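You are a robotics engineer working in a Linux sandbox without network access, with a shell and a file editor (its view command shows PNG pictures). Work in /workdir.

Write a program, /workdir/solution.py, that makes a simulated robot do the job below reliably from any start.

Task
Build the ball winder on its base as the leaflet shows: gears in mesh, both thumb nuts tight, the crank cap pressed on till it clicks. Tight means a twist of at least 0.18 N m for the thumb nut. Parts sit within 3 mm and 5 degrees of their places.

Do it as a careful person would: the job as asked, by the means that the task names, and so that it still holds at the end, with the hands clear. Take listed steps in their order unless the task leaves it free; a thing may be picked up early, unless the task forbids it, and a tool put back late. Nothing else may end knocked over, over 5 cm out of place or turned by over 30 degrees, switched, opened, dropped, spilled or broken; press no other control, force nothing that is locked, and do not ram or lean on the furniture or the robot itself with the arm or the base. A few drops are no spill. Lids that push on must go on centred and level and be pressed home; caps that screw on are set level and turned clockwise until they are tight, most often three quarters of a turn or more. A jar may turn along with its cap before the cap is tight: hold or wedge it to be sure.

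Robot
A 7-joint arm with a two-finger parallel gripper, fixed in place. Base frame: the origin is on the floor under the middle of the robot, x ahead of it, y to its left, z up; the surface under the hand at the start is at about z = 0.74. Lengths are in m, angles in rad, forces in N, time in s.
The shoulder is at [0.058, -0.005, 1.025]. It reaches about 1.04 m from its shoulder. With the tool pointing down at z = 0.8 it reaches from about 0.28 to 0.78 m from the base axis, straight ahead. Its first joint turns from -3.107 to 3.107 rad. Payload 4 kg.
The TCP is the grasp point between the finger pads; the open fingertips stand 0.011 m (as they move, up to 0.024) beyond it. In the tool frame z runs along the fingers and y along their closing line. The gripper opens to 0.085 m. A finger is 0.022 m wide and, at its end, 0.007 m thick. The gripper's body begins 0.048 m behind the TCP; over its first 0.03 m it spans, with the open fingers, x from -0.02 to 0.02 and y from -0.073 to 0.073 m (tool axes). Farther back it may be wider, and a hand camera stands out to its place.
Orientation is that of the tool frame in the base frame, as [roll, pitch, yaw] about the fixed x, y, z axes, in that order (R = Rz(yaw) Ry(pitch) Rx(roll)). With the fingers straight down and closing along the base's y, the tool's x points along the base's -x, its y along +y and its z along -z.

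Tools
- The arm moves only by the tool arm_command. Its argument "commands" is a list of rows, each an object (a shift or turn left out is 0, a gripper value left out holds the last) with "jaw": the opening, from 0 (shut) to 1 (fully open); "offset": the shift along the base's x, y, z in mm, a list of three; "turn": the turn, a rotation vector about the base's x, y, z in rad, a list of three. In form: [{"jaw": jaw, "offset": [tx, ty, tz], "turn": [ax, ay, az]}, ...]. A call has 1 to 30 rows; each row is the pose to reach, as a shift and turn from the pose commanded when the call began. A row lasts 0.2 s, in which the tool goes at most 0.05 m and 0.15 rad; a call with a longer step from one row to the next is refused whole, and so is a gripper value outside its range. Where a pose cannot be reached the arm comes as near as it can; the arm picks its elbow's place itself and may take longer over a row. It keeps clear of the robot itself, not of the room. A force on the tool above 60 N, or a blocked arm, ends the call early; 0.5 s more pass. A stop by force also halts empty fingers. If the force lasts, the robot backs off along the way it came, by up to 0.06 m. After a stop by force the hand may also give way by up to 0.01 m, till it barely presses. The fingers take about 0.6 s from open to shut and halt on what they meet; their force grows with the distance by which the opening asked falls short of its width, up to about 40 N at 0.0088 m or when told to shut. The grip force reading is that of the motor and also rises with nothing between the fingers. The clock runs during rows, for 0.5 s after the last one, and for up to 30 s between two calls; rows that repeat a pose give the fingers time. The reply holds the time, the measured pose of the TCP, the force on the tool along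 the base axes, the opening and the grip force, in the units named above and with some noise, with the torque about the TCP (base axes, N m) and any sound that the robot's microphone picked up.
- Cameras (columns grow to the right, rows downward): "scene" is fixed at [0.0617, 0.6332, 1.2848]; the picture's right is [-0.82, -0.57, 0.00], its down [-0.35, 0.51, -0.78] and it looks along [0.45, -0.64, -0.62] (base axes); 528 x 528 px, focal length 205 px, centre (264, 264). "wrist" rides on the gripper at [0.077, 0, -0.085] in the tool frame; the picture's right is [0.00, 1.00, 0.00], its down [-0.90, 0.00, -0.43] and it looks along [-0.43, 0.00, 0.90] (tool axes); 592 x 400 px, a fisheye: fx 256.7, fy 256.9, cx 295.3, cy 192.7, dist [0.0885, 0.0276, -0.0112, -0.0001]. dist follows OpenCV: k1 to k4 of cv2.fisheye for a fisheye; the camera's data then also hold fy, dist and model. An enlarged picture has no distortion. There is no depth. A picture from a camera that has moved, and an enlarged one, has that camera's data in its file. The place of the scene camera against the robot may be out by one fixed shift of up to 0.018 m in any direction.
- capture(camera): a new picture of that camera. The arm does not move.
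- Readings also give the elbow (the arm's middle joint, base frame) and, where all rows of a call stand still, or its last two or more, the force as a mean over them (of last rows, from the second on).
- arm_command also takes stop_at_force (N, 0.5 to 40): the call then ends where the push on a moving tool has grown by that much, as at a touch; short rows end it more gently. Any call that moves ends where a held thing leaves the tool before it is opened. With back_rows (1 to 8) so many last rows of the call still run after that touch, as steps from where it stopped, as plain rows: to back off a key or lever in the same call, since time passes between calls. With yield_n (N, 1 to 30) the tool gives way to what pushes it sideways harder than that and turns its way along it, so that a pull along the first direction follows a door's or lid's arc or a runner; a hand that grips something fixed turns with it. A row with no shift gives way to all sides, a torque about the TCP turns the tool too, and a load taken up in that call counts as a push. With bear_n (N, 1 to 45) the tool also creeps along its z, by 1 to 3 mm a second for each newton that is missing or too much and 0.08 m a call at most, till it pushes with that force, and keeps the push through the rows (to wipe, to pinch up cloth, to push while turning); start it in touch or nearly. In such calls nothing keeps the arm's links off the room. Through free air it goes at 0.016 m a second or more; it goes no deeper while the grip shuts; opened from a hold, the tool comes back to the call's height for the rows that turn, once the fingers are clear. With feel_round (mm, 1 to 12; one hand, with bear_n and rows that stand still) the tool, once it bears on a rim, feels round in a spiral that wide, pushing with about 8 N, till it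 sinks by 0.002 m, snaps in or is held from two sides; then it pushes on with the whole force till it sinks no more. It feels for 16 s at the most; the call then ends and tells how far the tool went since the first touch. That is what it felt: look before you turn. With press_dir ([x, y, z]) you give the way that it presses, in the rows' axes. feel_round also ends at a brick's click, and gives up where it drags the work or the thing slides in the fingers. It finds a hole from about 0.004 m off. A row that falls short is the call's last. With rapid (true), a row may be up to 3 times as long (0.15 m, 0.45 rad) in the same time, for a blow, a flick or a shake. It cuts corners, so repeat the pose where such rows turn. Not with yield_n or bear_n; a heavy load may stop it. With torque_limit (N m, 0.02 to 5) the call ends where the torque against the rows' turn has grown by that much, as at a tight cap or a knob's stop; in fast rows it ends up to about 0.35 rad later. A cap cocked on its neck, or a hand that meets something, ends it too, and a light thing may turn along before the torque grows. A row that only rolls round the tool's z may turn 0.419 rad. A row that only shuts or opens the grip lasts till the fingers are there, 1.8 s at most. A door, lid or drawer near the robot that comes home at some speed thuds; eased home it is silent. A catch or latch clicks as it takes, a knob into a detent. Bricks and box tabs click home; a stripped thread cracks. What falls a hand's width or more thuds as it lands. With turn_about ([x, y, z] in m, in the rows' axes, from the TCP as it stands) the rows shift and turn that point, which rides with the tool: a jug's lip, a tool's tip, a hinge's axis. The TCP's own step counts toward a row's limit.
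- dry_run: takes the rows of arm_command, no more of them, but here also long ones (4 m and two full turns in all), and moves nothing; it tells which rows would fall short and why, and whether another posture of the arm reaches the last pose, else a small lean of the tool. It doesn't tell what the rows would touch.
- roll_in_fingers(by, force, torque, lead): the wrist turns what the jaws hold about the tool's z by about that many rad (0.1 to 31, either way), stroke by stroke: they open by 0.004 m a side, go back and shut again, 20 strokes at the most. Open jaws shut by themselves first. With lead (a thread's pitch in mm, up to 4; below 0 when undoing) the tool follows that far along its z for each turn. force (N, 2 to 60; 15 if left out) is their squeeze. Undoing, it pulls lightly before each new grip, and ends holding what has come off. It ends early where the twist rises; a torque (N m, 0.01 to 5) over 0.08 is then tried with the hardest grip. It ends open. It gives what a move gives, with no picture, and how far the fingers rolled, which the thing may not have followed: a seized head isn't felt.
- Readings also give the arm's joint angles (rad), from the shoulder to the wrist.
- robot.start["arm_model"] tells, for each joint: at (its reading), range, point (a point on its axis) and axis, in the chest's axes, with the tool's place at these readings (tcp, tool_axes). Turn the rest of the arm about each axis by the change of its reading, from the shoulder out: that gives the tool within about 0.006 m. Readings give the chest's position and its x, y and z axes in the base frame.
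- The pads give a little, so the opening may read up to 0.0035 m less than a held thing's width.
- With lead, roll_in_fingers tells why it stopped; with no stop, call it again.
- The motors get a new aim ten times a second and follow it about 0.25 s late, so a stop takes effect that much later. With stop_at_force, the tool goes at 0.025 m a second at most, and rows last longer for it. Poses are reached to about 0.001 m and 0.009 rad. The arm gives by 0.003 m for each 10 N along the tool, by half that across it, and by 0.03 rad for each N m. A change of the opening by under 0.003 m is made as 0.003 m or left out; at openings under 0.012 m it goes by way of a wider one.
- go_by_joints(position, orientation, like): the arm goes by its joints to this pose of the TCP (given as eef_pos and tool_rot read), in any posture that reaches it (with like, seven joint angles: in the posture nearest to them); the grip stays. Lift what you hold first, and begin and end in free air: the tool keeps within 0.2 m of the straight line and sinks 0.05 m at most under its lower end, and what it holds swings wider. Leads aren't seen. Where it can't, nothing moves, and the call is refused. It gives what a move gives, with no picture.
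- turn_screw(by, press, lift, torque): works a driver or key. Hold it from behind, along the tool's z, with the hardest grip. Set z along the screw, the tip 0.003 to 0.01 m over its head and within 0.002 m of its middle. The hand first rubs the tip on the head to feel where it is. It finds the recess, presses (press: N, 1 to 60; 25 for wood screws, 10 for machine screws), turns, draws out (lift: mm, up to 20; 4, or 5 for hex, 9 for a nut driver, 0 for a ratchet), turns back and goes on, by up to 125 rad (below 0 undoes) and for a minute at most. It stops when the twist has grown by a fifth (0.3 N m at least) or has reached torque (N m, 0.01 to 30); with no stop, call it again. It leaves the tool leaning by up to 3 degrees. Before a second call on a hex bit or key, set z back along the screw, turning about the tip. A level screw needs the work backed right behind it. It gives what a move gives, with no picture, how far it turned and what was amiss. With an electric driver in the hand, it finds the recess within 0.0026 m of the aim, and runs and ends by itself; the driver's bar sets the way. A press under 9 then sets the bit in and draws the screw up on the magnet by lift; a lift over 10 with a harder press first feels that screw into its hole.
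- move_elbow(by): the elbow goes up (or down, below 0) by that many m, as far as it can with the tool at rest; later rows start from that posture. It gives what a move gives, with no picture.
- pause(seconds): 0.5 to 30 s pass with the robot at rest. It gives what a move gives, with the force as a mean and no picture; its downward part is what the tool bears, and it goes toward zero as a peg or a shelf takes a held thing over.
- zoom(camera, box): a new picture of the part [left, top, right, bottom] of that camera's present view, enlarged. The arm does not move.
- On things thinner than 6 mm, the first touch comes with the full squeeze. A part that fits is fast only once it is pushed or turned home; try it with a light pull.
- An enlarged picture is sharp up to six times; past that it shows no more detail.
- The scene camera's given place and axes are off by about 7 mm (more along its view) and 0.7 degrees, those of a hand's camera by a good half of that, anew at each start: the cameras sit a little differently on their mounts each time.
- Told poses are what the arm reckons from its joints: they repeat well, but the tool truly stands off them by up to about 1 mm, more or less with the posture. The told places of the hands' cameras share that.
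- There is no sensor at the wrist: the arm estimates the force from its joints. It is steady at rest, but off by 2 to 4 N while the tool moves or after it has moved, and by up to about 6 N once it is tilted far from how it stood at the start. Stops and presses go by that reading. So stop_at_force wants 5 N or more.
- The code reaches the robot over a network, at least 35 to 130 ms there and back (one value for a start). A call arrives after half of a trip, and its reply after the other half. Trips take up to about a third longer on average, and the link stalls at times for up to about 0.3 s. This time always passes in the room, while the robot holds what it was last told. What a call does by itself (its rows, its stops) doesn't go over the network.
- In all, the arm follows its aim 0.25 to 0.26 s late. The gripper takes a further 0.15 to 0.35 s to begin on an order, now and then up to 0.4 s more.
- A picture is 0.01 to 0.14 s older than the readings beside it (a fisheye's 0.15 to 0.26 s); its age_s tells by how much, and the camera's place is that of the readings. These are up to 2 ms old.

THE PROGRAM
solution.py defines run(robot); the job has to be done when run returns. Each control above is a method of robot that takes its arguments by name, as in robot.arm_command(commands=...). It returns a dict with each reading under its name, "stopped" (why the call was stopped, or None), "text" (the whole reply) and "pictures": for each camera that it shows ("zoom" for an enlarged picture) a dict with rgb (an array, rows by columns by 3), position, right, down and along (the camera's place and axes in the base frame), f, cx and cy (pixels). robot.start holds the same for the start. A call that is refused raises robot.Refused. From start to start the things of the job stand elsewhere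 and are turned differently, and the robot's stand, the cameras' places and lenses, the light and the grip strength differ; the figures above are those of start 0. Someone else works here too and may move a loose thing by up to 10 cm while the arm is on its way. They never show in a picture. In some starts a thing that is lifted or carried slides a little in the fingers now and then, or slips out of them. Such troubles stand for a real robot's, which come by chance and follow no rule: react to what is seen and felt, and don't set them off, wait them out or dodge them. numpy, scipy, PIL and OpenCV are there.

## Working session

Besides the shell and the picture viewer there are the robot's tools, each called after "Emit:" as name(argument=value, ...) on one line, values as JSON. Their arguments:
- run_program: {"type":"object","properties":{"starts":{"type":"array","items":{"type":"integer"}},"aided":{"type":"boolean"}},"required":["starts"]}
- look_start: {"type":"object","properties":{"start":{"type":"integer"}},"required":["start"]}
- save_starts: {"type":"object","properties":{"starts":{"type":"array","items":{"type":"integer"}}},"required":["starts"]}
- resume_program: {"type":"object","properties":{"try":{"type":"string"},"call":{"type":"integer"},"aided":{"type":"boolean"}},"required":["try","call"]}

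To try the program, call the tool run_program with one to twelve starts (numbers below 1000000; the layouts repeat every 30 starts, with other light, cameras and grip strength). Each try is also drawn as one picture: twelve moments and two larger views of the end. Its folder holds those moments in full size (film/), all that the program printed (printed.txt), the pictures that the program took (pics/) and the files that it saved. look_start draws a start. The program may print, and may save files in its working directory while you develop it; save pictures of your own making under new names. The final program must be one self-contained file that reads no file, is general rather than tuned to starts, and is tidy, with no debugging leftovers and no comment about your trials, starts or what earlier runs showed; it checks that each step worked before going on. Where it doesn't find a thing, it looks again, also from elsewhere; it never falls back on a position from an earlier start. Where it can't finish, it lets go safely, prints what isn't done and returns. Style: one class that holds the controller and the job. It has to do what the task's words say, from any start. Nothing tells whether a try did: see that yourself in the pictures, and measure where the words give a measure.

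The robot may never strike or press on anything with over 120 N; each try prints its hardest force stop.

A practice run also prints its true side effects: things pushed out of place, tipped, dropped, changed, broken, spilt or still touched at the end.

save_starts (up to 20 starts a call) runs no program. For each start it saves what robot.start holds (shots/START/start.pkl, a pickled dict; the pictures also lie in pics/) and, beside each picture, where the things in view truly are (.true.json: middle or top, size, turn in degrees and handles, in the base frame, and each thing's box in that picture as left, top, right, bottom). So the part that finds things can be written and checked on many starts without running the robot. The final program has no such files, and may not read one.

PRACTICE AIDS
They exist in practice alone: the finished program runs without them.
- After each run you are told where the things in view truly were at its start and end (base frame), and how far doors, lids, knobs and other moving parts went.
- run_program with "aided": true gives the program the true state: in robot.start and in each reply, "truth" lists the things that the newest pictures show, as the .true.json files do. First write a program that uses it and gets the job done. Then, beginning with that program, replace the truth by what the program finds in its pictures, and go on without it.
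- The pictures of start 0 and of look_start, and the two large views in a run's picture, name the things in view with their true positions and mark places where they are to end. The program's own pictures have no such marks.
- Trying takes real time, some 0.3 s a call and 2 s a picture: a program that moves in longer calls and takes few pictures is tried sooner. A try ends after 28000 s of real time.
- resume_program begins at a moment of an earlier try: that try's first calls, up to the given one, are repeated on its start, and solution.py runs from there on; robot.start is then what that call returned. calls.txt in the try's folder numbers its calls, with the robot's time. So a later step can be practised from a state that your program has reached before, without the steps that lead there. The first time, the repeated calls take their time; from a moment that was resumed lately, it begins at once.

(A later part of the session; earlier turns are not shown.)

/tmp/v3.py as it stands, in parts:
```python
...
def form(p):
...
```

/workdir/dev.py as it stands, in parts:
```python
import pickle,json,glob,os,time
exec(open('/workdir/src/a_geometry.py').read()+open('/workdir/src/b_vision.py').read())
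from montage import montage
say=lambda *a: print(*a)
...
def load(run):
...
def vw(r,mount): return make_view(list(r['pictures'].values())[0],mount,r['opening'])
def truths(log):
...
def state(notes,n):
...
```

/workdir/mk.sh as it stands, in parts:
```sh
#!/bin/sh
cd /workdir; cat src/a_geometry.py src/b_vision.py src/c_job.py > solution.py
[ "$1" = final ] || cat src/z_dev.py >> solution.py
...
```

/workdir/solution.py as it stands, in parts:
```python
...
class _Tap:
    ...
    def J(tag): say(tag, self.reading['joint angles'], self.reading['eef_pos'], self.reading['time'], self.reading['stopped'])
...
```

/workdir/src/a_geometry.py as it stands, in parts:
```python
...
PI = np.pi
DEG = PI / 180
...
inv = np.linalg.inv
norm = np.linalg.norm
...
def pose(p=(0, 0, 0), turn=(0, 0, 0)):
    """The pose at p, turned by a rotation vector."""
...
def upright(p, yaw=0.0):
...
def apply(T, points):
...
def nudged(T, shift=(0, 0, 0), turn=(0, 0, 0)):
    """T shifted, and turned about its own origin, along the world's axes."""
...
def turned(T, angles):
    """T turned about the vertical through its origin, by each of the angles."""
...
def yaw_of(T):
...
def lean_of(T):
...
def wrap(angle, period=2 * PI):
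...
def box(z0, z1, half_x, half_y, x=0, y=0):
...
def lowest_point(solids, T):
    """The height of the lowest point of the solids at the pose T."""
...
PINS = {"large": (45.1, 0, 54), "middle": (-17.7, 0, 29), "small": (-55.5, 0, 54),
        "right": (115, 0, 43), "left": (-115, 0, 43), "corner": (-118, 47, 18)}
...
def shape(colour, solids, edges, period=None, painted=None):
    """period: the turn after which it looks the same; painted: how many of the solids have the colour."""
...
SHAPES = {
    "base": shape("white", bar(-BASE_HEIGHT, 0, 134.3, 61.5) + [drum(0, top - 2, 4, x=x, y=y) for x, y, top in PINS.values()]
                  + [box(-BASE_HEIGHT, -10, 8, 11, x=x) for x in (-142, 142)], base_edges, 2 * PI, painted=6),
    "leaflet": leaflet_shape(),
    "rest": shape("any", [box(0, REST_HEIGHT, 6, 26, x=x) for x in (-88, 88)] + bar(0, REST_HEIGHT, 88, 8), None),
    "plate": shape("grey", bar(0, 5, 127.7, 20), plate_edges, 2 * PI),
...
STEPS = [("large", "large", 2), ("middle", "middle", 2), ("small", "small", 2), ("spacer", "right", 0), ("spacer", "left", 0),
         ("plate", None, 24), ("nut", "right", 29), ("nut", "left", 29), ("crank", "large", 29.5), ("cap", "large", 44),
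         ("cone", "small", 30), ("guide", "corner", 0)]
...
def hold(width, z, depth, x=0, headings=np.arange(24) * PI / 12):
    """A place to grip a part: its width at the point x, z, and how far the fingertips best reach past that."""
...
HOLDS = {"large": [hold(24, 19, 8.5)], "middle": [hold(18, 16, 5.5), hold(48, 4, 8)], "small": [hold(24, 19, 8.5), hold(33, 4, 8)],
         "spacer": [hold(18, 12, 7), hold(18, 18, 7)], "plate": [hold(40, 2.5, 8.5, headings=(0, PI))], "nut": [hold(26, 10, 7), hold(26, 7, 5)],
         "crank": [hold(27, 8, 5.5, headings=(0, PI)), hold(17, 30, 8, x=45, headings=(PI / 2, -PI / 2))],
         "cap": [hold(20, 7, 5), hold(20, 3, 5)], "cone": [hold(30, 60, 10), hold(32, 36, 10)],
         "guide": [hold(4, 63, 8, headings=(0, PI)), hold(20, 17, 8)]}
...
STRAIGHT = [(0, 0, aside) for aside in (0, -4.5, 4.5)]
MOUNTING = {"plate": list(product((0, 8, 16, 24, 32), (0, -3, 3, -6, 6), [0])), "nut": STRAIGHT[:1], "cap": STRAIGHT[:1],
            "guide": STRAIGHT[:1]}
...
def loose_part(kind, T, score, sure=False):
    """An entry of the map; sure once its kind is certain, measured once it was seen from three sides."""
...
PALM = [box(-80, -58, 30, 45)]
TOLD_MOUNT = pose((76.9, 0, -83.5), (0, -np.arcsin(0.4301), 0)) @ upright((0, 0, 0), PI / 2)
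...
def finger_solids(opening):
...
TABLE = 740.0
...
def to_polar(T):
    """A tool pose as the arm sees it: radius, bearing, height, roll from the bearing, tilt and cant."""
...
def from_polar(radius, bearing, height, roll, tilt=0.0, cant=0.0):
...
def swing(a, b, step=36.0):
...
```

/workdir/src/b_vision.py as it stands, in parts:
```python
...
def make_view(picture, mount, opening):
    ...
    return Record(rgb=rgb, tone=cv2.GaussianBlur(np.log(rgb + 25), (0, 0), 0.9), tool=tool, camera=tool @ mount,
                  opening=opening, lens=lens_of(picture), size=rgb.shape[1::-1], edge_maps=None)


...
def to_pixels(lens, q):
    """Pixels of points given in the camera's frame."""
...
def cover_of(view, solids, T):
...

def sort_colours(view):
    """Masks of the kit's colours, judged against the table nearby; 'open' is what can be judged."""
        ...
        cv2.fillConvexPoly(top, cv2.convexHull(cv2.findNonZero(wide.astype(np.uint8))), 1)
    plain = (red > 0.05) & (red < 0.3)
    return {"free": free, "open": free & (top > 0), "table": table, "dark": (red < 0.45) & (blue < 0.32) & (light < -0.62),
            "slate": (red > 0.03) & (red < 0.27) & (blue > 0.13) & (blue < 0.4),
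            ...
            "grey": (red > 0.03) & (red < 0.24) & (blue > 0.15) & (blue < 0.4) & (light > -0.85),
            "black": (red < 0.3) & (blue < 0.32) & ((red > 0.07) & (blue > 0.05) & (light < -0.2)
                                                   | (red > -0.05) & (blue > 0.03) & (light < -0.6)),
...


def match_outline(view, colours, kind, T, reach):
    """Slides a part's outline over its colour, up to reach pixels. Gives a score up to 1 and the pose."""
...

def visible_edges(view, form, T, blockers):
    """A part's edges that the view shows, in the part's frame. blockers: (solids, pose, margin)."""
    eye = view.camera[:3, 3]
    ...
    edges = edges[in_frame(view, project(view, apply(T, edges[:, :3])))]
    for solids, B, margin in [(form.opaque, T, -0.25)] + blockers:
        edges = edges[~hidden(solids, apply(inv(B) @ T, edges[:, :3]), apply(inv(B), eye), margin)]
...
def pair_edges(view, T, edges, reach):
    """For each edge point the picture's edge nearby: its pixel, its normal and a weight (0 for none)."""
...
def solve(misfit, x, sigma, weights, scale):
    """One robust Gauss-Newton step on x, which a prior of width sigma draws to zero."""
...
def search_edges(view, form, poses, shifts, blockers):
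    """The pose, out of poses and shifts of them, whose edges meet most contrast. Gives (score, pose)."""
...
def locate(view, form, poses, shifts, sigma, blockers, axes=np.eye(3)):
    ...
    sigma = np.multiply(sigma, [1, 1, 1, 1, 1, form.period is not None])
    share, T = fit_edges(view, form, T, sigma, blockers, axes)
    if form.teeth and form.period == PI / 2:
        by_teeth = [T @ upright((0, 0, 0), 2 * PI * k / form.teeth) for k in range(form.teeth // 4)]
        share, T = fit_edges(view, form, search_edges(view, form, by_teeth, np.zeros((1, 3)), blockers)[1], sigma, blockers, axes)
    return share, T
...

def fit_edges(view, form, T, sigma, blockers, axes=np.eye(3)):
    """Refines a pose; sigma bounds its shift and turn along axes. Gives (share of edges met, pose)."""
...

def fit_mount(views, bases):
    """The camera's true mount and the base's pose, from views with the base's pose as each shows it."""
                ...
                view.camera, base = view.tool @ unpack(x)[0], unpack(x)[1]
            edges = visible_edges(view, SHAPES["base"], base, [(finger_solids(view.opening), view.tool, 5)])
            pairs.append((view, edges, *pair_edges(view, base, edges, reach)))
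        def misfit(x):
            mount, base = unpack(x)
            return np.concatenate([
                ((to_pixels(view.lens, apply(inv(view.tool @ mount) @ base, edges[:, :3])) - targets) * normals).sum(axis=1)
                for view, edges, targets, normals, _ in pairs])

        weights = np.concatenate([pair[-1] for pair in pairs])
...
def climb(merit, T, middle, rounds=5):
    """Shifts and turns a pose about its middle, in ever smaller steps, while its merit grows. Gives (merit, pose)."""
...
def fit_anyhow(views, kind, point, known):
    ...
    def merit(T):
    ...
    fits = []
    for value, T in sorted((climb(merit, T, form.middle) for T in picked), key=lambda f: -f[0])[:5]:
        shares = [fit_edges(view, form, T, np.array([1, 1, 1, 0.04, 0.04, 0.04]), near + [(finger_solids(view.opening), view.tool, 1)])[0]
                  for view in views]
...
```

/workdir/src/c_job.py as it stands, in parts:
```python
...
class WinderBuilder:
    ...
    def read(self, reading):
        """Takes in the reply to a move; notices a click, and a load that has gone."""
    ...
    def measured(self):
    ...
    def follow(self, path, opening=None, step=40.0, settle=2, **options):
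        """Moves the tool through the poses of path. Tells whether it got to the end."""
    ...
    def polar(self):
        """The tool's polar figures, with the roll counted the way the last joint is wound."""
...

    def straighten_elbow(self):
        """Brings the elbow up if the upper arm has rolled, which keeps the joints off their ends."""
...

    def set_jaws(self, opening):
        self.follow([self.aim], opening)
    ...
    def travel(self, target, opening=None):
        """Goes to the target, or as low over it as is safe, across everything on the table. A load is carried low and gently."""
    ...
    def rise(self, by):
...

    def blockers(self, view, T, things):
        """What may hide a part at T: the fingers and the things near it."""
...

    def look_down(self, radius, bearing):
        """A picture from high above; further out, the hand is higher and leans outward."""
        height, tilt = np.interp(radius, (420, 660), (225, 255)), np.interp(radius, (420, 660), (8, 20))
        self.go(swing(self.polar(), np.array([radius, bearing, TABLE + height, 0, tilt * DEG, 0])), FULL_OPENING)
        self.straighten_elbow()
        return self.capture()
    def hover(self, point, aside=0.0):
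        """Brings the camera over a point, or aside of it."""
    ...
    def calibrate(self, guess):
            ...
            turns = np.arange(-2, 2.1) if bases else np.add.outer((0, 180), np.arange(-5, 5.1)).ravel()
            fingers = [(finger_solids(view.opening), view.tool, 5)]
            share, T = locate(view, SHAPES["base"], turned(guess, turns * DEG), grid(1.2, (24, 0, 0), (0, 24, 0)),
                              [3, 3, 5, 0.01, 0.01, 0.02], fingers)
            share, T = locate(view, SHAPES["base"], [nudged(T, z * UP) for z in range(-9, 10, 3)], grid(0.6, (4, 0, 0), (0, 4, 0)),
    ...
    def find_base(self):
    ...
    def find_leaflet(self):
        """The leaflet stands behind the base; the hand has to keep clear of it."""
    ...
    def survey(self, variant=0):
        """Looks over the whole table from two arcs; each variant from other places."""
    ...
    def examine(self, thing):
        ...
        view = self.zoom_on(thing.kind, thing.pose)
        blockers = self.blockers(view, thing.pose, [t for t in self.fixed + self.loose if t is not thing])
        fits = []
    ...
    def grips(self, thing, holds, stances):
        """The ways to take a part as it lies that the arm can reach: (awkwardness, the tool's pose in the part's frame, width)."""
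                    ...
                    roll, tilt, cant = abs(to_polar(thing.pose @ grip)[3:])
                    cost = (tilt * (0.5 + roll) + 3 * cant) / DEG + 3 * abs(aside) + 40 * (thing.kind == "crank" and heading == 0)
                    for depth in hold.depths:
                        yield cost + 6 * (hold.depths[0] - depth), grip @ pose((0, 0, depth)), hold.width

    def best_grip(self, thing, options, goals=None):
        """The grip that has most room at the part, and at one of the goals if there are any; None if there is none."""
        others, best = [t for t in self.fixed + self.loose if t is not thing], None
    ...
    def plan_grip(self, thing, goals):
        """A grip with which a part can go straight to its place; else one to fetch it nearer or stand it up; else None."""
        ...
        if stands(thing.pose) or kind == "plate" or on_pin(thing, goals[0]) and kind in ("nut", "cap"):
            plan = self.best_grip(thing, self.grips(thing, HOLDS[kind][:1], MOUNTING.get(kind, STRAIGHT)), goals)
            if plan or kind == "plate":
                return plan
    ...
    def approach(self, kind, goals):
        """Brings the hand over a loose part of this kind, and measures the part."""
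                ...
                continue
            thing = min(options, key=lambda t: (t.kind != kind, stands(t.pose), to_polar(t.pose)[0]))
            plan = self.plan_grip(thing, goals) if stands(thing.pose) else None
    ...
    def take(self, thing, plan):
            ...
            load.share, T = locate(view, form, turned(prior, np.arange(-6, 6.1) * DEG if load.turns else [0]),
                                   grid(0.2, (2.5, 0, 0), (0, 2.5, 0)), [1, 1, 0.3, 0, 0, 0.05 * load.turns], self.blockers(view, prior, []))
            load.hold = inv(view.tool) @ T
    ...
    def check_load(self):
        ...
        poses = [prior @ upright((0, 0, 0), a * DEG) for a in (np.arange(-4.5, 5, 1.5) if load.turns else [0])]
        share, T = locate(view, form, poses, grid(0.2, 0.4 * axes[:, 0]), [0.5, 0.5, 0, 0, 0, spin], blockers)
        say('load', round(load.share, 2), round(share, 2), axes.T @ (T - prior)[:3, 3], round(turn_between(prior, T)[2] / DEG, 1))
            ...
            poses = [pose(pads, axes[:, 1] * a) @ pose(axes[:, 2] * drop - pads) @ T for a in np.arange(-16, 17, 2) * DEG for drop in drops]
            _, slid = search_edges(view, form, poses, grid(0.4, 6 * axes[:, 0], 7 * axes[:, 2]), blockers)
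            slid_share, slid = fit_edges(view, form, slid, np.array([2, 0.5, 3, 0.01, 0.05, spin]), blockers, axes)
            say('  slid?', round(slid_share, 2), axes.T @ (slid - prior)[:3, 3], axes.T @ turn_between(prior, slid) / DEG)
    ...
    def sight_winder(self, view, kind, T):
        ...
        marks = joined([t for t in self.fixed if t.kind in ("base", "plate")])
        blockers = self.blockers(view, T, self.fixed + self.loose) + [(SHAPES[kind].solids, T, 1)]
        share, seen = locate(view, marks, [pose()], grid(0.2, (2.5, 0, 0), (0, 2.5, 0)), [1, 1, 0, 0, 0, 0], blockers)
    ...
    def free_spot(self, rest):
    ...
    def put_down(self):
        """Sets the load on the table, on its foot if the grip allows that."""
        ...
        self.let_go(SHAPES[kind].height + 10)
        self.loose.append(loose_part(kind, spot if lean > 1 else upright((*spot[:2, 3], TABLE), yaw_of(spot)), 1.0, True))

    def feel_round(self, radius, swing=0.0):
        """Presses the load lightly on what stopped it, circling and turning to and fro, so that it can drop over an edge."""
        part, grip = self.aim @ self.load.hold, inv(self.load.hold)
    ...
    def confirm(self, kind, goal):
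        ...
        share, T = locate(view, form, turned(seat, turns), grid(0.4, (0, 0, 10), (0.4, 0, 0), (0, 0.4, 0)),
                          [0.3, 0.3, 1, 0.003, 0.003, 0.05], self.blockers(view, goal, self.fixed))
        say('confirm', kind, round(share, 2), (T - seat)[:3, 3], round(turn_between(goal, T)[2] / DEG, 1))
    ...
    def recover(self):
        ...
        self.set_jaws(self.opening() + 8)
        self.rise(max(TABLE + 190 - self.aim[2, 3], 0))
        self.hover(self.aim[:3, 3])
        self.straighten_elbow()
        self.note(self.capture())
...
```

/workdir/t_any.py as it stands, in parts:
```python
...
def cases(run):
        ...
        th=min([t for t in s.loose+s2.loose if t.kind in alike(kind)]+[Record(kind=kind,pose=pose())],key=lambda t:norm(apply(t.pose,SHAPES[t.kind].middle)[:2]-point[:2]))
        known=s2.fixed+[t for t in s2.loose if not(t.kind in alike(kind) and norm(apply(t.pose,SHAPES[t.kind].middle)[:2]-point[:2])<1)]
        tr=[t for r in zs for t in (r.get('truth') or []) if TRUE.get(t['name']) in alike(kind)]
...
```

View /tmp/m.png

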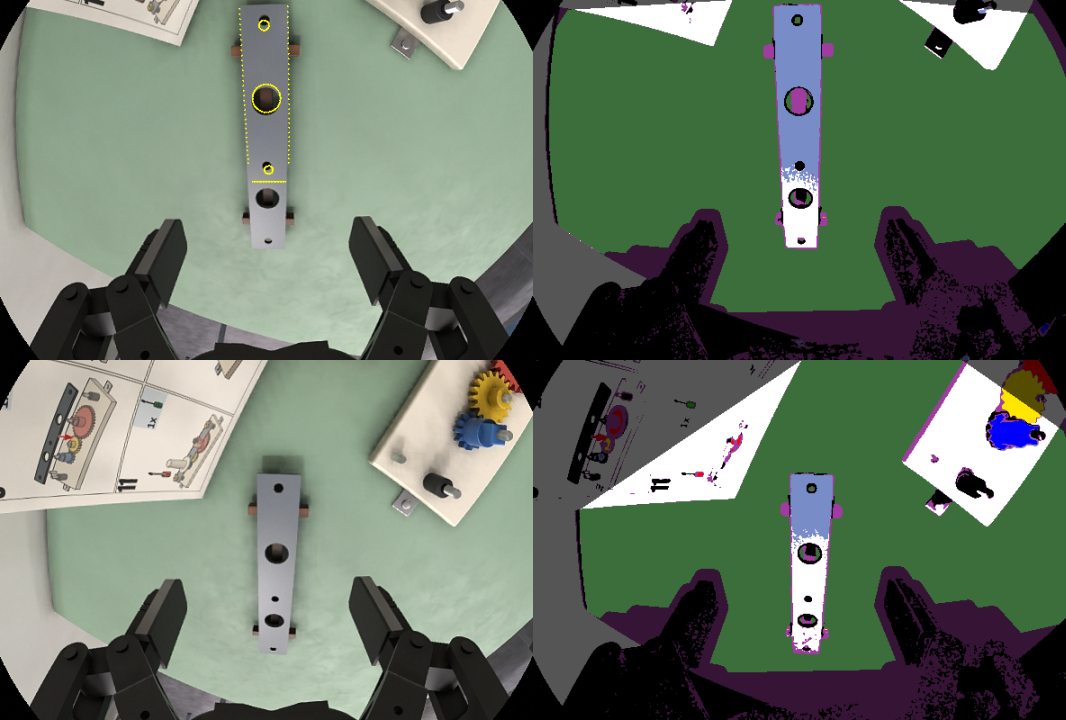

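```bash
cd /workdir && cat > /tmp/p2.py <<'E'
from dev import *
import inspect,re
src=open('/workdir/src/b_vision.py').read()
f=src[src.index('def sort_colours'):src.index('def match_outline')].replace('sort_colours','sc2').replace('return {"free"','return {"R":red,"B":blue,"L":light,"free"')
exec(f)
for run in sorted(os.listdir('runs')):
    if not re.match('02[345]',run): continue
    log,n=load(run); P=[];Wt=[];C=[]
    tr=[t for t in truths(log[:40]) if t[0]=='plate']
    if not tr: continue
    T=upright((*tr[0][1][:2],752),tr[0][2]*DEG)
    cn=[t for t in truths(log[:40]) if t[0]=='cone']
    for r in log:
        if r['name']!='capture' or r['n']<18: continue
        s=state(n,r['n']+3)
        if ('plate',None) in s.mounted or any(t.kind=='rest' for t in s.fixed) or s.base is None: break
        v=vw(r,n['mount']); c=sc2(v)
        for store,m in ((P,cover_of(v,[box(4.9,5,20,3,x=x,y=y) for x in range(-100,101,40) for y in (-16,16)],T)),(Wt,cover_of(v,[box(-.1,0,20,4,x=x,y=-53) for x in range(-100,101,40)],s.base))):
            m=m&c['open']
            if m.sum()>50: store.append(np.column_stack([c[k][m] for k in 'RBL']))
    q=lambda X:' '.join(str(np.percentile(np.vstack(X)[:,k],[3,15,50,85,97]).round(2)) for k in range(3)) if X else ''
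    print(run,'plate',q(P)); print('           base ',q(Wt))
E
python /tmp/p2.py | cut -c1-170
```

```text
023_start1 plate [0.07 0.09 0.1  0.11 0.12] [0.12 0.15 0.18 0.2  0.2 ] [-0.24 -0.19 -0.14 -0.08 -0.01]
           base  [0.15 0.16 0.19 0.2  0.21] [0.05 0.06 0.07 0.08 0.09] [0.27 0.29 0.33 0.38 0.41]
023_start2 plate [0.08 0.09 0.1  0.11 0.12] [0.12 0.14 0.18 0.19 0.2 ] [-0.22 -0.18 -0.11  0.03  0.09]
           base  [0.15 0.17 0.19 0.2  0.21] [0.05 0.06 0.07 0.08 0.08] [0.25 0.28 0.35 0.4  0.43]
023_start3 plate [0.05 0.08 0.1  0.12 0.13] [0.09 0.14 0.19 0.2  0.21] [-0.29 -0.21 -0.14 -0.05  0.13]
           base  [0.15 0.17 0.19 0.19 0.2 ] [0.06 0.07 0.08 0.09 0.1 ] [0.27 0.31 0.42 0.51 0.56]
023_start4 plate [0.07 0.09 0.1  0.11 0.12] [0.12 0.15 0.18 0.2  0.2 ] [-0.23 -0.16 -0.12 -0.02  0.05]
           base  [0.14 0.15 0.17 0.2  0.21] [0.05 0.06 0.07 0.08 0.09] [0.25 0.28 0.33 0.4  0.43]
023_start5 plate [0.07 0.09 0.1  0.11 0.12] [0.12 0.15 0.18 0.19 0.2 ] [-0.28 -0.21 -0.14 -0.03  0.08]
           base  [0.16 0.17 0.19 0.2  0.21] [0.05 0.06 0.07 0.08 0.09] [0.26 0.29 0.35 0.41 0.44]
023_start6 plate [0.06 0.09 0.1  0.11 0.12] [0.1  0.14 0.18 0.19 0.2 ] [-0.28 -0.22 -0.18 -0.09  0.14]
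           base  [0.14 0.15 0.19 0.2  0.21] [0.05 0.06 0.07 0.08 0.09] [0.19 0.3  0.35 0.39 0.45]
023_start7 plate 
           base  
023_start8 plate [0.07 0.09 0.1  0.11 0.12] [0.12 0.14 0.18 0.19 0.2 ] [-0.26 -0.18 -0.15 -0.06  0.1 ]
           base  [0.15 0.17 0.19 0.2  0.21] [0.05 0.05 0.06 0.07 0.08] [0.21 0.27 0.32 0.4  0.42]
024_start2 plate [0.08 0.09 0.1  0.11 0.12] [0.12 0.14 0.18 0.19 0.2 ] [-0.22 -0.18 -0.11 -0.01  0.1 ]
           base  [0.16 0.18 0.19 0.2  0.21] [0.05 0.06 0.07 0.08 0.08] [0.25 0.28 0.35 0.4  0.43]
024_start3 plate [0.05 0.08 0.1  0.11 0.13] [0.09 0.13 0.17 0.2  0.21] [-0.3  -0.22 -0.14 -0.03  0.2 ]
           base  [0.15 0.17 0.19 0.2  0.21] [0.06 0.07 0.08 0.09 0.1 ] [0.23 0.29 0.36 0.46 0.53]
024_start5 plate [0.07 0.09 0.1  0.11 0.12] [0.12 0.15 0.18 0.2  0.21] [-0.26 -0.2  -0.14 -0.05  0.08]
           base  [0.16 0.17 0.19 0.2  0.21] [0.05 0.06 0.08 0.08 0.09] [0.28 0.32 0.37 0.42 0.45]
024_start7 plate 
           base  
025_start2 plate [0.07 0.09 0.1  0.11 0.11] [0.12 0.14 0.17 0.19 0.2 ] [-0.22 -0.18 -0.1   0.03  0.1 ]
           base  [0.16 0.19 0.2  0.21 0.22] [0.05 0.07 0.08 0.08 0.08] [0.24 0.29 0.35 0.39 0.41]
025_start3 plate [0.04 0.09 0.1  0.12 0.13] [0.08 0.15 0.19 0.2  0.21] [-0.25 -0.17 -0.13 -0.07 -0.03]
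           base  [0.16 0.18 0.19 0.2  0.24] [-0.04  0.07  0.08  0.09  0.1 ] [0.23 0.28 0.39 0.52 0.6 ]
025_start4 plate [0.08 0.09 0.1  0.11 0.12] [0.12 0.14 0.16 0.19 0.2 ] [-0.21 -0.14 -0.06  0.05  0.13]
           base  [0.14 0.15 0.16 0.19 0.21] [0.04 0.05 0.06 0.08 0.09] [0.22 0.24 0.32 0.4  0.43]
025_start7 plate [0.07 0.09 0.11 0.12 0.97] [0.02 0.16 0.19 0.2  0.21] [-0.54 -0.2  -0.13 -0.05  0.03]
           base  [0.15 0.16 0.2  0.2  0.21] [0.05 0.06 0.07 0.08 0.09] [0.25 0.29 0.34 0.38 0.4 ]
```

```bash
cd /workdir && python - <<'E'
p='src/b_vision.py'; s=open(p).read()
old=s[s.index('    plain = (red > 0.05) & (red < 0.3)'):s.index('            "black": (red < 0.3)')]
new='''    slate = (red > 0.02) & (red < 0.25) & (blue > 0.07) & (blue > red - 0.01) & (blue < 0.4)
    return {"free": free, "open": free & (top > 0), "table": table, "dark": (red < 0.45) & (blue < 0.32) & (light < -0.62),
            "slate": slate, "grey": slate & (light > -0.85),
            "white": (red > 0.09) & (red < 0.3) & (blue > -0.06) & (blue < 0.17) & (light > -0.12) & ~slate,
'''
s=s.replace(old,new)
old=s[s.index('def fit_edges('):s.index('def fit_mount(')]
new='''def misses(pairs, places):
    """How far across them the edge points of some pairs fall from the pictures' edges; places: the part in each camera's frame."""
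    return np.concatenate([((to_pixels(view.lens, apply(T, edges[:, :3])) - targets) * normals).sum(axis=1)
                           for (view, edges, targets, normals, _), T in zip(pairs, places)])


def fit_edges(views, form, T, sigma, blockers, axes=np.eye(3), reaches=(4, 3, 2, 2)):
    """Refines a pose; sigma bounds its shift and turn along axes. Gives (share of edges met, pose)."""
    sigma, x = np.maximum(sigma, 1e-5), np.zeros(6)

    def placed(x):
        return nudged(T, axes @ x[:3], axes @ x[3:])

    def misfit(x):
        return misses(pairs, [inv(pair[0].camera) @ placed(x) for pair in pairs])

    for reach in reaches:
        seen = [(view, visible_edges(view, form, placed(x), blockers)) for view in views]
        pairs = [(view, edges, *pair_edges(view, placed(x), edges, reach)) for view, edges in seen if len(edges) >= 20]
        if not pairs:
            return 0.0, T
        weights = np.concatenate([pair[-1] for pair in pairs])
        x = solve(misfit, x, sigma, weights, 0.35 * reach)
    return float(np.mean((abs(misfit(x)) < 1) & (weights > 0))), placed(x)


'''
s=s.replace(old,new)
s=s.replace('''            return np.concatenate([
                ((to_pixels(view.lens, apply(inv(view.tool @ mount) @ base, edges[:, :3])) - targets) * normals).sum(axis=1)
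                for view, edges, targets, normals, _ in pairs])
''','''            return misses(pairs, [inv(view.tool @ mount) @ base for view in views])
''')
s=s.replace("share, T = fit_edges(view, form, T, sigma, blockers, axes)","share, T = fit_edges([view], form, T, sigma, blockers, axes)")
s=s.replace("share, T = fit_edges(view, form, search_edges(","share, T = fit_edges([view], form, search_edges(")
# fingers always hide
s=s.replace('''    for solids, B, margin in [(form.opaque, T, -0.25)] + blockers:''','''    for solids, B, margin in [(form.opaque, T, -0.25), (finger_solids(view.opening) + PALM, view.tool, view.finger_margin)] + blockers:''')
s=s.replace("size=rgb.shape[1::-1], edge_maps=None)","size=rgb.shape[1::-1], edge_maps=None, finger_margin=0.8 if mount is not TOLD_MOUNT else 5)")
s=s.replace('''visible_edges(view, SHAPES["base"], base, [(finger_solids(view.opening), view.tool, 5)])''','''visible_edges(view, SHAPES["base"], base, [])''')
old=s[s.index("        shares = [fit_edges(view, form, T, np.array([1, 1, 1, 0.04"):]
new='''        share, refined = fit_edges(views, form, T, np.array([3, 3, 3, 0.1, 0.1, 0.1]), near, reaches=(9, 6, 4, 3, 2, 2))
        say('  fit', round(value, 2), round(merit(refined), 2), round(share, 2), apply(T, (0, 0, form.height / 2)), round(lean_of(T) / DEG), round(np.arctan2(T[1, 2], T[0, 2]) / DEG), '>', apply(refined, (0, 0, form.height / 2)), round(lean_of(refined) / DEG), round(np.arctan2(refined[1, 2], refined[0, 2]) / DEG))
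        fits.append((0.7 * merit(refined) + 0.3 * share, refined))
    return max(fits, key=lambda f: f[0])
'''
s=s.replace(old,new)
open(p,'w').write(s)
p='src/c_job.py'; s=open(p).read()
old=s[s.index('    def blockers(self, view, T, things):'):s.index('    def look_down(')]
s=s.replace(old,'')
s=s.replace('''            fingers = [(finger_solids(view.opening), view.tool, 5)]\n''','').replace("0.01, 0.01, 0.02], fingers)","0.01, 0.01, 0.02], [])")
s=s.replace("self.blockers(view, thing.pose, [","blockers_near(thing.pose, [").replace("self.blockers(view, prior, [])","[]").replace("self.blockers(view, T, ","blockers_near(T, ").replace("self.blockers(view, goal, ","blockers_near(goal, ")
s=s.replace("        blockers = []\n","").replace("[0.5, 0.5, 0, 0, 0, spin], blockers)","[0.5, 0.5, 0, 0, 0, spin], [])").replace("7 * axes[:, 2]), blockers)","7 * axes[:, 2]), [])")
s=s.replace("fit_edges(view, form, slid, np.array([2, 0.5, 3, 0.01, 0.05, spin]), blockers, axes)","fit_edges([view], form, slid, np.array([2, 0.5, 3, 0.01, 0.05, spin]), [], axes)")
open(p,'w').write(s)
p='src/b_vision.py'; s=open(p).read()
s=s.replace('''def visible_edges(''','''def blockers_near(T, things):
    """What may hide a part at T, as (solids, pose, margin)."""
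    return [(SHAPES[t.kind].solids, t.pose, -0.3) for t in things if SHAPES[t.kind].solids and norm((t.pose - T)[:2, 3]) < 160]


def visible_edges(''')
s=s.replace('''"""A part's edges that the view shows, in the part's frame. blockers: (solids, pose, margin)."""''','''"""A part's edges that the view shows past the fingers and the blockers, in the part's frame."""''')
open(p,'w').write(s)
s=open('t_any.py').read()
s=s.replace("norm(apply(t.pose,SHAPES[t.kind].middle)[:2]-point[:2])<1)]","norm(apply(t.pose,SHAPES[t.kind].middle)[:2]-point[:2])<12)]")
open('t_any.py','w').write(s)
E
grep -n 'blockers' src/c_job.py; python t_any.py 025_start2:690:728:740 | cut -c1-200
```

```text
236:        blockers = blockers_near(thing.pose, [t for t in self.fixed + self.loose if t is not thing])
240:            fits.append((*locate(view, SHAPES[kind], poses, grid(0.4, (12, 0, 0), (0, 12, 0)), [2, 2, 0, 0, 0, 0.1], blockers), kind))
426:        blockers = blockers_near(T, self.fixed + self.loose) + [(SHAPES[kind].solids, T, 1)]
427:        share, seen = locate(view, marks, [pose()], grid(0.2, (2.5, 0, 0), (0, 2.5, 0)), [1, 1, 0, 0, 0, 0], blockers)
596:                          [0.3, 0.3, 1, 0.003, 0.003, 0.05], blockers_near(goal, self.fixed))
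  fit 0.03 -0.06 0.28 [ 724.27 -337.87  767.46] 82 174 > [ 723.38 -340.45  767.42] 83 174
  fit 0.03 -0.23 0.24 [ 724.27 -337.87  767.46] 82 174 > [ 724.76 -340.02  766.64] 86 174
  fit -0.01 -0.15 0.22 [ 724.22 -332.18  767.19] 55 -8 > [ 724.53 -329.6   769.82] 53 -7
  fit -0.01 -0.12 0.2 [ 724.22 -332.18  767.19] 55 -8 > [ 724.59 -329.64  770.08] 51 -6
  fit -0.02 -0.2 0.16 [ 720.87 -323.35  769.1 ] 60 -25 > [ 717.67 -325.71  770.68] 59 -29
025_start2 690 plate 0.04 [ 723.38 -340.45  767.42] 83 TRUE ('bridge plate', [0.745, -0.25, 0.754], 0, -107.0, [0.752, 0.757]) 3.8
  fit 0.73 0.66 0.46 [ 563.58 -381.39  773.81] 40 -39 > [ 562.98 -382.29  776.09] 21 -47
  fit 0.72 0.64 0.91 [ 564.38 -380.81  775.39] 43 -40 > [ 563.19 -382.59  777.06] 11 -61
  fit 0.72 0.71 0.44 [ 563.71 -378.53  771.14] 10 -74 > [ 562.78 -381.27  771.98] 13 -68
  fit 0.69 0.65 0.92 [ 561.12 -383.88  772.22] 17 162 > [ 563.21 -382.62  777.09] 9 -66
  fit 0.68 0.65 0.57 [ 562.49 -379.77  770.16] 17 150 > [ 563.22 -382.6   777.08] 9 -67
025_start2 728 plate 0.73 [ 563.21 -382.62  777.09] 9 TRUE ('bridge plate', [0.563, -0.383, 0.776], 9, -125.0, [0.76, 0.792]) 4.4
  fit 0.76 0.71 0.59 [ 562.91 -382.17  774.91] 34 -43 > [ 563.51 -382.6   776.68] 11 -62
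  fit 0.75 0.7 0.49 [ 566.21 -375.03  771.5 ] 15 -40 > [ 569.1  -373.65  775.15] 14 -40
  fit 0.74 0.72 0.93 [ 566.18 -377.58  773.18] 42 -37 > [ 563.55 -382.51  776.65] 11 -60
  fit 0.72 0.73 0.57 [ 563.22 -380.64  774.45] 16 148 > [ 563.52 -382.6   776.73] 8 -70
  fit 0.72 0.69 0.39 [ 564.31 -378.76  772.85] 16 155 > [ 569.01 -374.11  772.92] 1 -23
025_start2 740 plate 0.78 [ 563.55 -382.51  776.65] 11 TRUE ('bridge plate', [0.563, -0.383, 0.776], 9, -125.0, [0.76, 0.792]) 4.4
```

View /tmp/m.png

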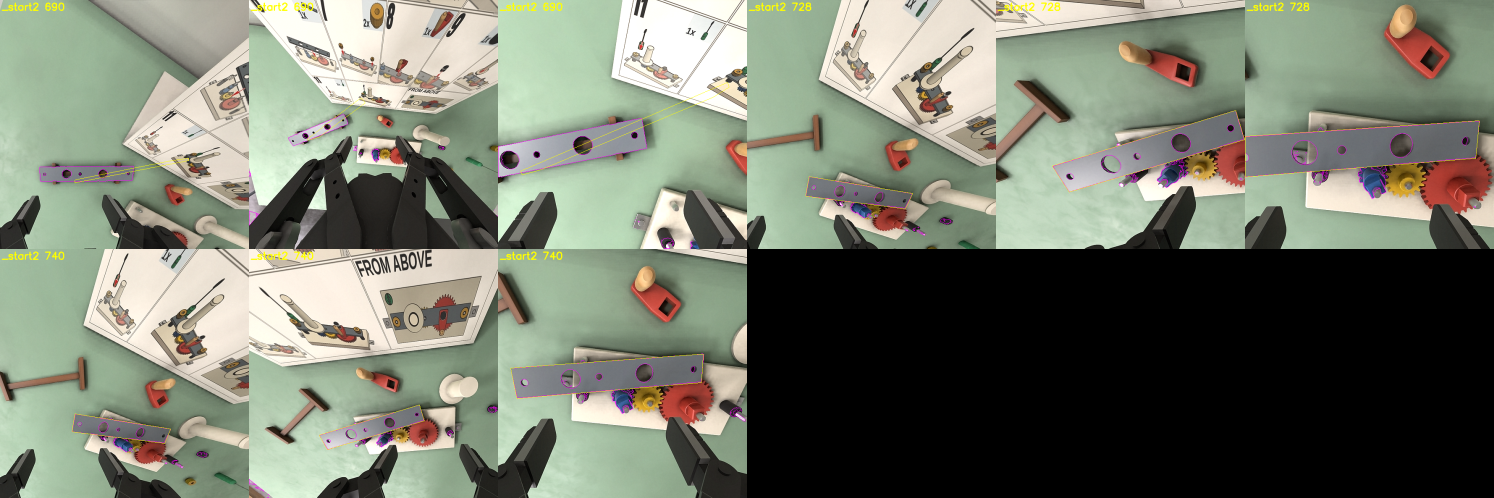

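```bash
cd /workdir && python - <<'E'
p='src/b_vision.py'; s=open(p).read()
s=s.replace('''        share, refined = fit_edges(views, form, T, np.array([3, 3, 3, 0.1, 0.1, 0.1]), near, reaches=(9, 6, 4, 3, 2, 2))
''','''        share, refined = fit_edges(views, form, T, np.array([3, 3, 3, 0.1, 0.1, 0.1]), near, reaches=(9, 6, 4, 3))
        share, refined = fit_edges(views, form, refined, np.array([3, 3, 3, 0.1, 0.1, 0.1]), near)
''')
open(p,'w').write(s)
E
(python t_any.py 025_start3 025_start7:56:222:246:267 | cut -c1-170 > /tmp/o1.txt &  python t_any.py 025_start2:58:198:217:237 025_start4:173:194:213 | cut -c1-170 > /tmp/o2.txt; wait); cat /tmp/o1.txt /tmp/o2.txt | awk '/^  fit/{n++; if(n<=2)print; next}{n=0; print}'
```

```text
  fit 0.95 0.95 0.66 [530.86 172.85 768.39] 13 177 > [530.28 172.58 768.47] 11 -180
  fit 0.95 0.94 0.46 [530.65 172.78 768.44] 13 178 > [530.91 172.75 768.62] 14 -177
025_start3 58 large 0.86 [530.28 172.58 768.47] 11 TRUE ('large gear', [0.531, 0.172, 0.768], 11, -3.0, [0.74, 0.797]) 2.9
  fit 0.9 0.9 0.58 [604.82 109.26 770.1 ] 141 -36 > [604.41 109.57 769.89] 141 -38
  fit 0.9 0.89 0.58 [604.8  109.28 769.64] 142 -36 > [604.38 109.62 769.93] 142 -37
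025_start3 110 middle 0.8 [604.41 109.57 769.89] 141 TRUE ('middle gear', [0.605, 0.109, 0.769], 141, 35.0, [0.741, 0.798]) 1.8
  fit 0.91 0.9 0.67 [492.17 175.8  754.29] 143 32 > [491.81 175.4  753.42] 141 32
  fit 0.91 0.9 0.61 [492.12 175.83 753.77] 144 34 > [491.8  175.58 753.65] 144 29
025_start3 132 middle 0.83 [491.81 175.4  753.42] 141 TRUE ('middle gear', [0.493, 0.175, 0.753], 141, 105.0, [0.725, 0.782]) 1.9
  fit 0.69 0.68 0.64 [649.06 209.5  770.38] 102 79 > [649.32 209.87 770.25] 103 76
  fit 0.66 0.64 0.49 [649.1  210.03 770.84] 107 79 > [649.21 209.74 769.98] 104 76
025_start3 192 small 0.67 [649.32 209.87 770.25] 103 TRUE ('small gear', [0.65, 0.209, 0.77], 102, -18.0, [0.745, 0.795]) 3.8
  fit 0.95 0.94 0.62 [646.   191.55 786.24] 16 -74 > [645.29 191.74 787.29] 16 -76
  fit 0.93 0.94 0.72 [646.15 190.09 783.89] 22 -74 > [645.35 191.74 787.29] 16 -76
025_start7 56 large 0.88 [645.35 191.74 787.29] 16 TRUE ('large gear', [0.644, 0.19, 0.787], 16, 87.0, [0.753, 0.822]) 4.0
  fit 0.94 0.88 0.7 [610.46 -24.66 769.05] 76 173 > [611.39 -24.93 769.9 ] 77 173
  fit 0.94 0.86 0.66 [610.27 -24.66 768.65] 76 173 > [611.45 -25.22 770.19] 77 173
025_start7 222 nut 0.83 [611.39 -24.93 769.9 ] 77 TRUE ('thumb nut', [0.61, -0.026, 0.769], 77, -94.0, [0.752, 0.786]) 3.0
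  fit 0.94 0.89 0.6 [ 498.44 -112.22  752.35] 87 167 > [ 498.97 -112.97  752.1 ] 90 167
  fit 0.94 0.88 0.59 [ 498.32 -112.52  752.42] 87 166 > [ 498.9  -113.03  751.91] 90 167
025_start7 246 nut 0.8 [ 498.97 -112.97  752.1 ] 90 TRUE ('thumb nut', [0.497, -0.114, 0.753], 90, -104.0, [0.734, 0.771]) 1.9
  fit 0.95 0.87 0.59 [ 498.84 -108.89  753.08] 88 165 > [ 499.56 -109.61  753.98] 88 166
  fit 0.95 0.91 0.59 [ 498.74 -109.17  753.07] 87 166 > [ 499.36 -109.5   753.16] 88 165
025_start7 267 nut 0.81 [ 499.36 -109.5   753.16] 88 TRUE ('thumb nut', [0.498, -0.11, 0.753], 90, -105.0, [0.737, 0.77]) 1.9
  fit 0.92 0.9 0.52 [ 462.93 -405.16  792.75] 26 -172 > [ 463.02 -405.05  793.17] 26 -170
  fit 0.91 0.9 0.7 [ 463.41 -405.03  792.7 ] 26 -171 > [ 463.03 -405.06  793.19] 26 -170
025_start2 58 large 0.84 [ 463.03 -405.06  793.19] 26 TRUE ('large gear', [0.463, -0.405, 0.793], 26, 52.0, [0.748, 0.837]) 4.6
  fit 0.9 0.9 0.84 [ 318.88 -490.16  748.78] 90 64 > [ 318.86 -490.64  749.13] 90 64
  fit 0.9 0.9 0.84 [ 318.92 -490.4   749.05] 90 65 > [ 318.86 -490.63  749.12] 90 64
025_start2 198 spacer 0.88 [ 318.86 -490.63  749.12] 90 TRUE ('spacer', [0.319, -0.491, 0.748], 90, -26.0, [0.737, 0.76]) 4.5
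  fit 0.92 0.91 0.75 [ 487.44 -190.21  749.37] 95 -32 > [ 487.18 -190.41  748.99] 90 -30
  fit 0.92 0.91 0.74 [ 487.14 -190.47  749.04] 93 -32 > [ 487.18 -190.4   748.98] 90 -30
025_start2 217 spacer 0.89 [ 487.4  -190.51  749.  ] 90 TRUE ('spacer', [0.487, -0.191, 0.748], 90, 60.0, [0.737, 0.76]) 3.7
  fit 0.91 0.9 0.75 [ 486.21 -190.68  749.21] 94 -31 > [ 485.99 -190.72  748.8 ] 90 -30
  fit 0.91 0.9 0.74 [ 486.11 -190.45  748.95] 86 149 > [ 486.23 -190.7   748.73] 90 149
025_start2 237 spacer 0.85 [ 485.99 -190.72  748.8 ] 90 TRUE ('spacer', [0.486, -0.191, 0.748], 90, 60.0, [0.737, 0.76]) 3.7
  fit 0.91 0.89 0.65 [706.4   76.65 748.83] 93 3 > [705.96  76.53 748.35] 90 3
  fit 0.91 0.88 0.72 [706.23  76.56 748.91] 86 -178 > [706.54  76.61 748.52] 92 -176
025_start4 173 spacer 0.83 [706.54  76.61 748.52] 92 TRUE ('spacer', [0.707, 0.077, 0.748], 90, -87.0, [0.737, 0.76]) 4.1
  fit 0.94 0.92 0.7 [ 416.04 -280.29  748.95] 94 -45 > [ 415.7  -280.13  748.89] 90 -45
  fit 0.94 0.92 0.69 [ 416.18 -280.23  748.94] 94 -46 > [ 415.69 -280.14  748.89] 90 -45
025_start4 194 spacer 0.89 [ 416.23 -280.4   748.87] 92 TRUE ('spacer', [0.417, -0.28, 0.748], 90, -135.0, [0.737, 0.76]) 3.7
  fit 0.93 0.91 0.71 [ 415.29 -280.82  748.92] 94 -44 > [ 414.92 -280.73  748.69] 89 -45
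  fit 0.93 0.91 0.81 [ 415.39 -280.72  748.64] 88 135 > [ 415.33 -280.95  748.64] 91 135
025_start4 213 spacer 0.88 [ 415.31 -280.95  748.63] 91 TRUE ('spacer', [0.416, -0.281, 0.748], 90, -135.0, [0.737, 0.76]) 3.5
```

```bash
cd /workdir && python - <<'E'
p='src/b_vision.py'; s=open(p).read()
old=s[s.index("    for value, T in sorted((climb("):]
new='''    for _, T in sorted((climb(merit, T, form.middle) for T in picked), key=lambda f: -f[0])[:5]:
        for reaches in ((9, 6, 4, 3), (4, 3, 2, 2)):
            share, T = fit_edges(views, form, T, np.array([3, 3, 3, 0.1, 0.1, 0.1]), near, reaches=reaches)
        say('  fit', round(merit(T), 2), round(share, 2), apply(T, (0, 0, form.height / 2)), round(lean_of(T) / DEG), round(np.arctan2(T[1, 2], T[0, 2]) / DEG))
        fits.append((0.7 * merit(T) + 0.3 * share, T))
    return max(fits, key=lambda f: f[0])
'''
s=s.replace(old,new)
open(p,'w').write(s)
p='src/a_geometry.py'; s=open(p).read()
s=s.replace('''"plate": [hold(40, 2.5, 8.5, headings=(0, PI))],''','''"plate": [hold(40, 2.5, 8.5, x, (0, PI)) for x in (0, -22, 22, -44, 44)],\n        ''')
open(p,'w').write(s)
p='src/c_job.py'; s=open(p).read()
s=s.replace('''            plan = self.best_grip(thing, self.grips(thing, HOLDS[kind][:1], MOUNTING.get(kind, STRAIGHT)), goals)
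''','''            holds = HOLDS[kind] if kind == "plate" else HOLDS[kind][:1]
            plan = self.best_grip(thing, self.grips(thing, holds, MOUNTING.get(kind, STRAIGHT)), goals)
''')
s=s.replace('''                    cost = (tilt * (0.5 + roll) + 3 * cant) / DEG + 3 * abs(aside) + 40 * (thing.kind == "crank" and heading == 0)
''','''                    cost = (tilt * (0.5 + roll) + 3 * cant) / DEG + 3 * abs(aside) + abs(hold.point[0])
                    cost += 40 * (thing.kind == "crank" and heading == 0)
''')
s=s.replace('''                    for depth in hold.depths:
                        yield cost + 6 * (hold.depths[0] - depth), grip @ pose((0, 0, depth)), hold.width
''','''                    for depth in hold.depths:
                        deeper = grip @ pose((0, 0, depth))
                        if lowest_point(finger_solids(hold.width)[::5], thing.pose @ deeper) > TABLE + 0.7:
                            yield cost + 6 * (hold.depths[0] - depth), deeper, hold.width
''')
old=s[s.index("    def straighten_elbow(self):"):s.index("    def set_jaws(")]
new='''    def untangle(self):
        """Brings the arm back to its plain posture, high over open table, if the shoulder or the wrist has flipped."""
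        joints, (_, bearing, _, roll, _, _) = self.reading["joint angles"], to_polar(self.aim)
        if abs(wrap(joints[0] - bearing)) > PI / 2 or abs(wrap(joints[4])) > PI / 2:
            self.rise(max(TABLE + 260 - self.aim[2, 3], 0))
            self.follow(swing(to_polar(self.aim), np.array([470, bearing, TABLE + 260, roll, 0, 0])))
            like = [float(bearing), 0.5, 0.0, 1.5, 0.0, 1.1, float(np.clip(to_polar(self.aim)[3], -2.8, 2.8))]
            self.read(self.robot.go_by_joints(position=self.reading["eef_pos"], orientation=self.reading["tool_rot"], like=like))
            say('joints', joints, self.reading["joint angles"])
            self.aim = self.measured()

    def raise_elbow(self):
        """Brings the elbow up if the upper arm has rolled, which keeps the joints off their ends."""
        if abs(self.reading["joint angles"][2]) > 0.25:
            self.read(self.robot.move_elbow(by=0.2))
            self.aim = self.measured()

'''
s=s.replace(old,new)
s=s.replace("self.straighten_elbow()","self.raise_elbow()")
s=s.replace('''        height, tilt = np.interp(radius, (420, 660), (225, 255)), np.interp(radius, (420, 660), (8, 20))
''','''        height, tilt = np.interp(radius, (420, 660), (225, 255)), np.interp(radius, (420, 660), (8, 20))
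        self.untangle()
''')
s=s.replace('''            thing = min(options, key=lambda t: (t.kind != kind''','''            self.untangle()
            thing = min(options, key=lambda t: (t.kind != kind''')
s=s.replace('''        self.rise(max(TABLE + 190 - self.aim[2, 3], 0))
        self.hover(self.aim[:3, 3])
''','''        point = self.aim[:3, 3]
        self.rise(max(TABLE + 190 - self.aim[2, 3], 0))
        self.untangle()
        self.hover(point)
''')
s=s.replace('''        self.loose.append(loose_part(kind, spot if lean > 1 else upright((*spot[:2, 3], TABLE), yaw_of(spot)), 1.0, True))
''','''        self.loose.append(loose_part(kind, spot if lean > 1 else upright((*spot[:2, 3], TABLE), yaw_of(spot)), 1.0, True))
        if to_polar(self.aim)[4] > 20 * DEG:
            self.hover(spot[:3, 3])
''')
open(p,'w').write(s)
E
python - <<'E'
import sys; sys.path.insert(0,'/workdir')
from dev import *
for r in ('023_start1','023_start2','023_start3','023_start4','023_start5','023_start6','023_start8','024_start5','024_start7'):
    log,n=load(r); J=np.array([q['joint angles'] for q in log if 'joint angles' in q]); print(r,J[0],abs(J[30:]).max(0))
E
```

```text
023_start1 [-0.65  0.52 -0.92  1.6   0.4   1.07  0.19] [1.03 1.39 1.24 2.07 1.07 1.57 1.74]
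023_start2 [-0.33  0.37 -0.29  1.59  0.21  1.04 -0.55] [1.45 1.29 1.06 1.67 0.93 1.66 1.46]
023_start3 [-0.35  0.43 -0.46  1.58  0.12  1.01  0.41] [0.74 1.46 0.72 2.19 0.35 1.66 1.62]
023_start4 [-0.29  0.43 -0.36  1.57  0.07  1.02  0.47] [0.61 1.12 0.49 2.19 0.34 1.42 1.38]
023_start5 [ 0.49  0.38  0.59  1.62 -0.35  1.08  0.72] [0.86 1.28 1.28 2.22 1.13 1.53 2.94]
023_start6 [-0.12  0.36 -0.19  1.61 -0.02  1.02  0.48] [0.74 1.33 1.31 2.   1.12 1.65 2.01]
023_start8 [ 0.56  0.41  0.64  1.65 -0.38  1.03  0.72] [0.93 1.37 0.41 1.86 0.39 1.54 1.45]
024_start5 [ 0.5   0.38  0.59  1.62 -0.35  1.08  0.72] [0.87 1.29 1.17 2.22 0.98 1.57 1.74]Traceback (most recent call last):
  File "<stdin>", line 4, in <module>
    return umr_maximum(a, axis, None, out, keepdims, initial, where)
ValueError: zero-size array to reduction operation maximum which has no identity
```

```bash
cd /workdir && sed -i 's/if to_polar(self.aim)\[4\] > 20 \* DEG:/if abs(to_polar(self.aim)[4]) > 20 * DEG:/' src/c_job.py && cat > src/y_drill.py <<'E'


def _run(robot):
    self = WinderBuilder(robot)
    self.find_base(); self.find_leaflet(); self.survey()
    seed = int(abs(robot.start['eef_pos'][0]) * 1e4 + abs(robot.start['eef_pos'][1]) * 1e4)
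    rng = np.random.default_rng([seed, DROP_SEED])
    for kind in DRILL[int(np.argmin([abs(yaw_of(self.base) - y) for y in DRILL_YAW]))]:
        step = [s for s in STEPS if s[0] == kind][0]
        STEPS.remove(step); STEPS.insert(0, step)
        seat = self.base @ pose((*(PINS[step[1]][:2] if step[1] else (0, 0)), step[2]))
        goals = [seat] if kind == 'plate' else turned(seat, np.arange(24) * PI / 12)
        drops = troubles = 0
        say('==', kind, 'drill', 0)
        while troubles < 4:
            try:
                for _ in range(5):
                    thing = self.approach(kind, goals)
                    plan = self.plan_grip(thing, goals)
                    if plan is None:
                        raise RuntimeError(f"there is no room to grip the {kind}")
                    self.take(thing, plan)
                    if plan.direct:
                        break
                    self.put_down()
                else:
                    raise RuntimeError('could not be set up')
                say('confirm', 'OK', kind)
                if drops == DRILL_N:
                    if kind != 'plate': self.put_down()
                    else: return
                    break
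                drops += 1
                if rng.random() < DRILL_BASE:
                    spot = nudged(seat, (*rng.uniform(-45, 45, 2), 0))
                else:
                    spot = self.free_spot(pose((0, 0, TABLE))) if kind != 'plate' else nudged(self.aim @ self.load.hold, (*rng.uniform(-45, 45, 2), 0))
                c = to_polar(spot @ inv(self.load.hold)); c[3] = self.polar()[3] if kind == 'plate' else rng.uniform(-1, 1)
                if kind != 'plate':
                    c[4] = rng.uniform(-.5, .9) if c[0] < 560 else rng.uniform(0.3, 0.9); c[5] = rng.uniform(-.2, .2)
                self.travel(from_polar(*c))
                self.rise(rng.uniform(1, 15))
                say('DROP', kind, apply(inv(self.base), self.aim[:3, 3]))
                load, self.load = self.load, None
                self.set_jaws(load.width + 20)
                self.recover()
            except (RuntimeError, robot.Refused) as trouble:
                say('TROUBLE', trouble); troubles += 1
                if 'was found' in str(trouble): break
                try: self.recover()
                except (RuntimeError, robot.Refused) as trouble: say('TROUBLE', trouble)
E
cat > mk.sh <<'E'
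#!/bin/sh
cd /workdir; cat src/a_geometry.py src/b_vision.py src/c_job.py > solution.py
[ "$1" = final ] || cat src/z_dev.py >> solution.py
[ "$1" = drop -o "$1" = drill ] && cat src/y_$1.py >> solution.py && echo "$2" >> solution.py
python -c "import ast;ast.parse(open('/workdir/solution.py').read())" && wc -l solution.py
E
grep -H ' mount ' runs/02[345]*/say.txt | awk '{print $1,$NF}'
./mk.sh drill "DROP_SEED=0; DRILL_N=2; DRILL_BASE=0.25; DRILL_YAW=[-2.4,-1.5,-1.0]; DRILL=[['nut','crank','plate'],['spacer','cone','small'],['cap','guide','middle']]"
```

```text
runs/023_start1/say.txt:[17] -1.57
runs/023_start2/say.txt:[17] -2.357
runs/023_start3/say.txt:[17] -1.569
runs/023_start4/say.txt:[16] -1.569
runs/023_start5/say.txt:[17] -1.571
runs/023_start6/say.txt:[16] -1.57
runs/023_start8/say.txt:[17] -1.573
runs/024_start2/say.txt:[17] -2.357
runs/024_start3/say.txt:[17] -1.568
runs/024_start5/say.txt:[17] -1.57
runs/025_start2/say.txt:[17] -2.357
runs/025_start3/say.txt:[17] -1.57
runs/025_start4/say.txt:[16] -1.57
runs/025_start7/say.txt:[17] -1.569
1752 solution.py
```

```bash
cd /workdir && sed -i 's/for kind in DRILL\[int(np.argmin.*$/for kind in min(DRILL, key=lambda d: norm(np.subtract(d[0], robot.start["eef_pos"])))[1]:/' src/y_drill.py && cat > mkdrill.py <<'E'
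import sys,pickle,os
head=sys.argv[1]; D=[]
for a in sys.argv[2:]:
    s,k=a.split(':'); D.append((pickle.load(open(f'/workdir/shots/{s}/start.pkl','rb'))['eef_pos'],k.split(',')))
os.system(f'/workdir/mk.sh drill "{head}; DRILL={D!r}"')
E
python mkdrill.py "DROP_SEED=0; DRILL_N=2; DRILL_BASE=0.25" 10:nut,crank,plate 11:spacer,cone,small 14:cap,guide,middle 15:crank,nut,cone; tail -1 solution.py | cut -c1-300
```

```text
1752 solution.py
DROP_SEED=0; DRILL_N=2; DRILL_BASE=0.25; DRILL=[([0.4369, -0.1436, 1.1031], ['nut', 'crank', 'plate']), ([0.4314, 0.3301, 1.0568], ['spacer', 'cone', 'small']), ([0.4251, 0.1758, 1.034], ['cap', 'guide', 'middle']), ([0.4315, 0.159, 1.1025], ['crank', 'nut', 'cone'])]
```

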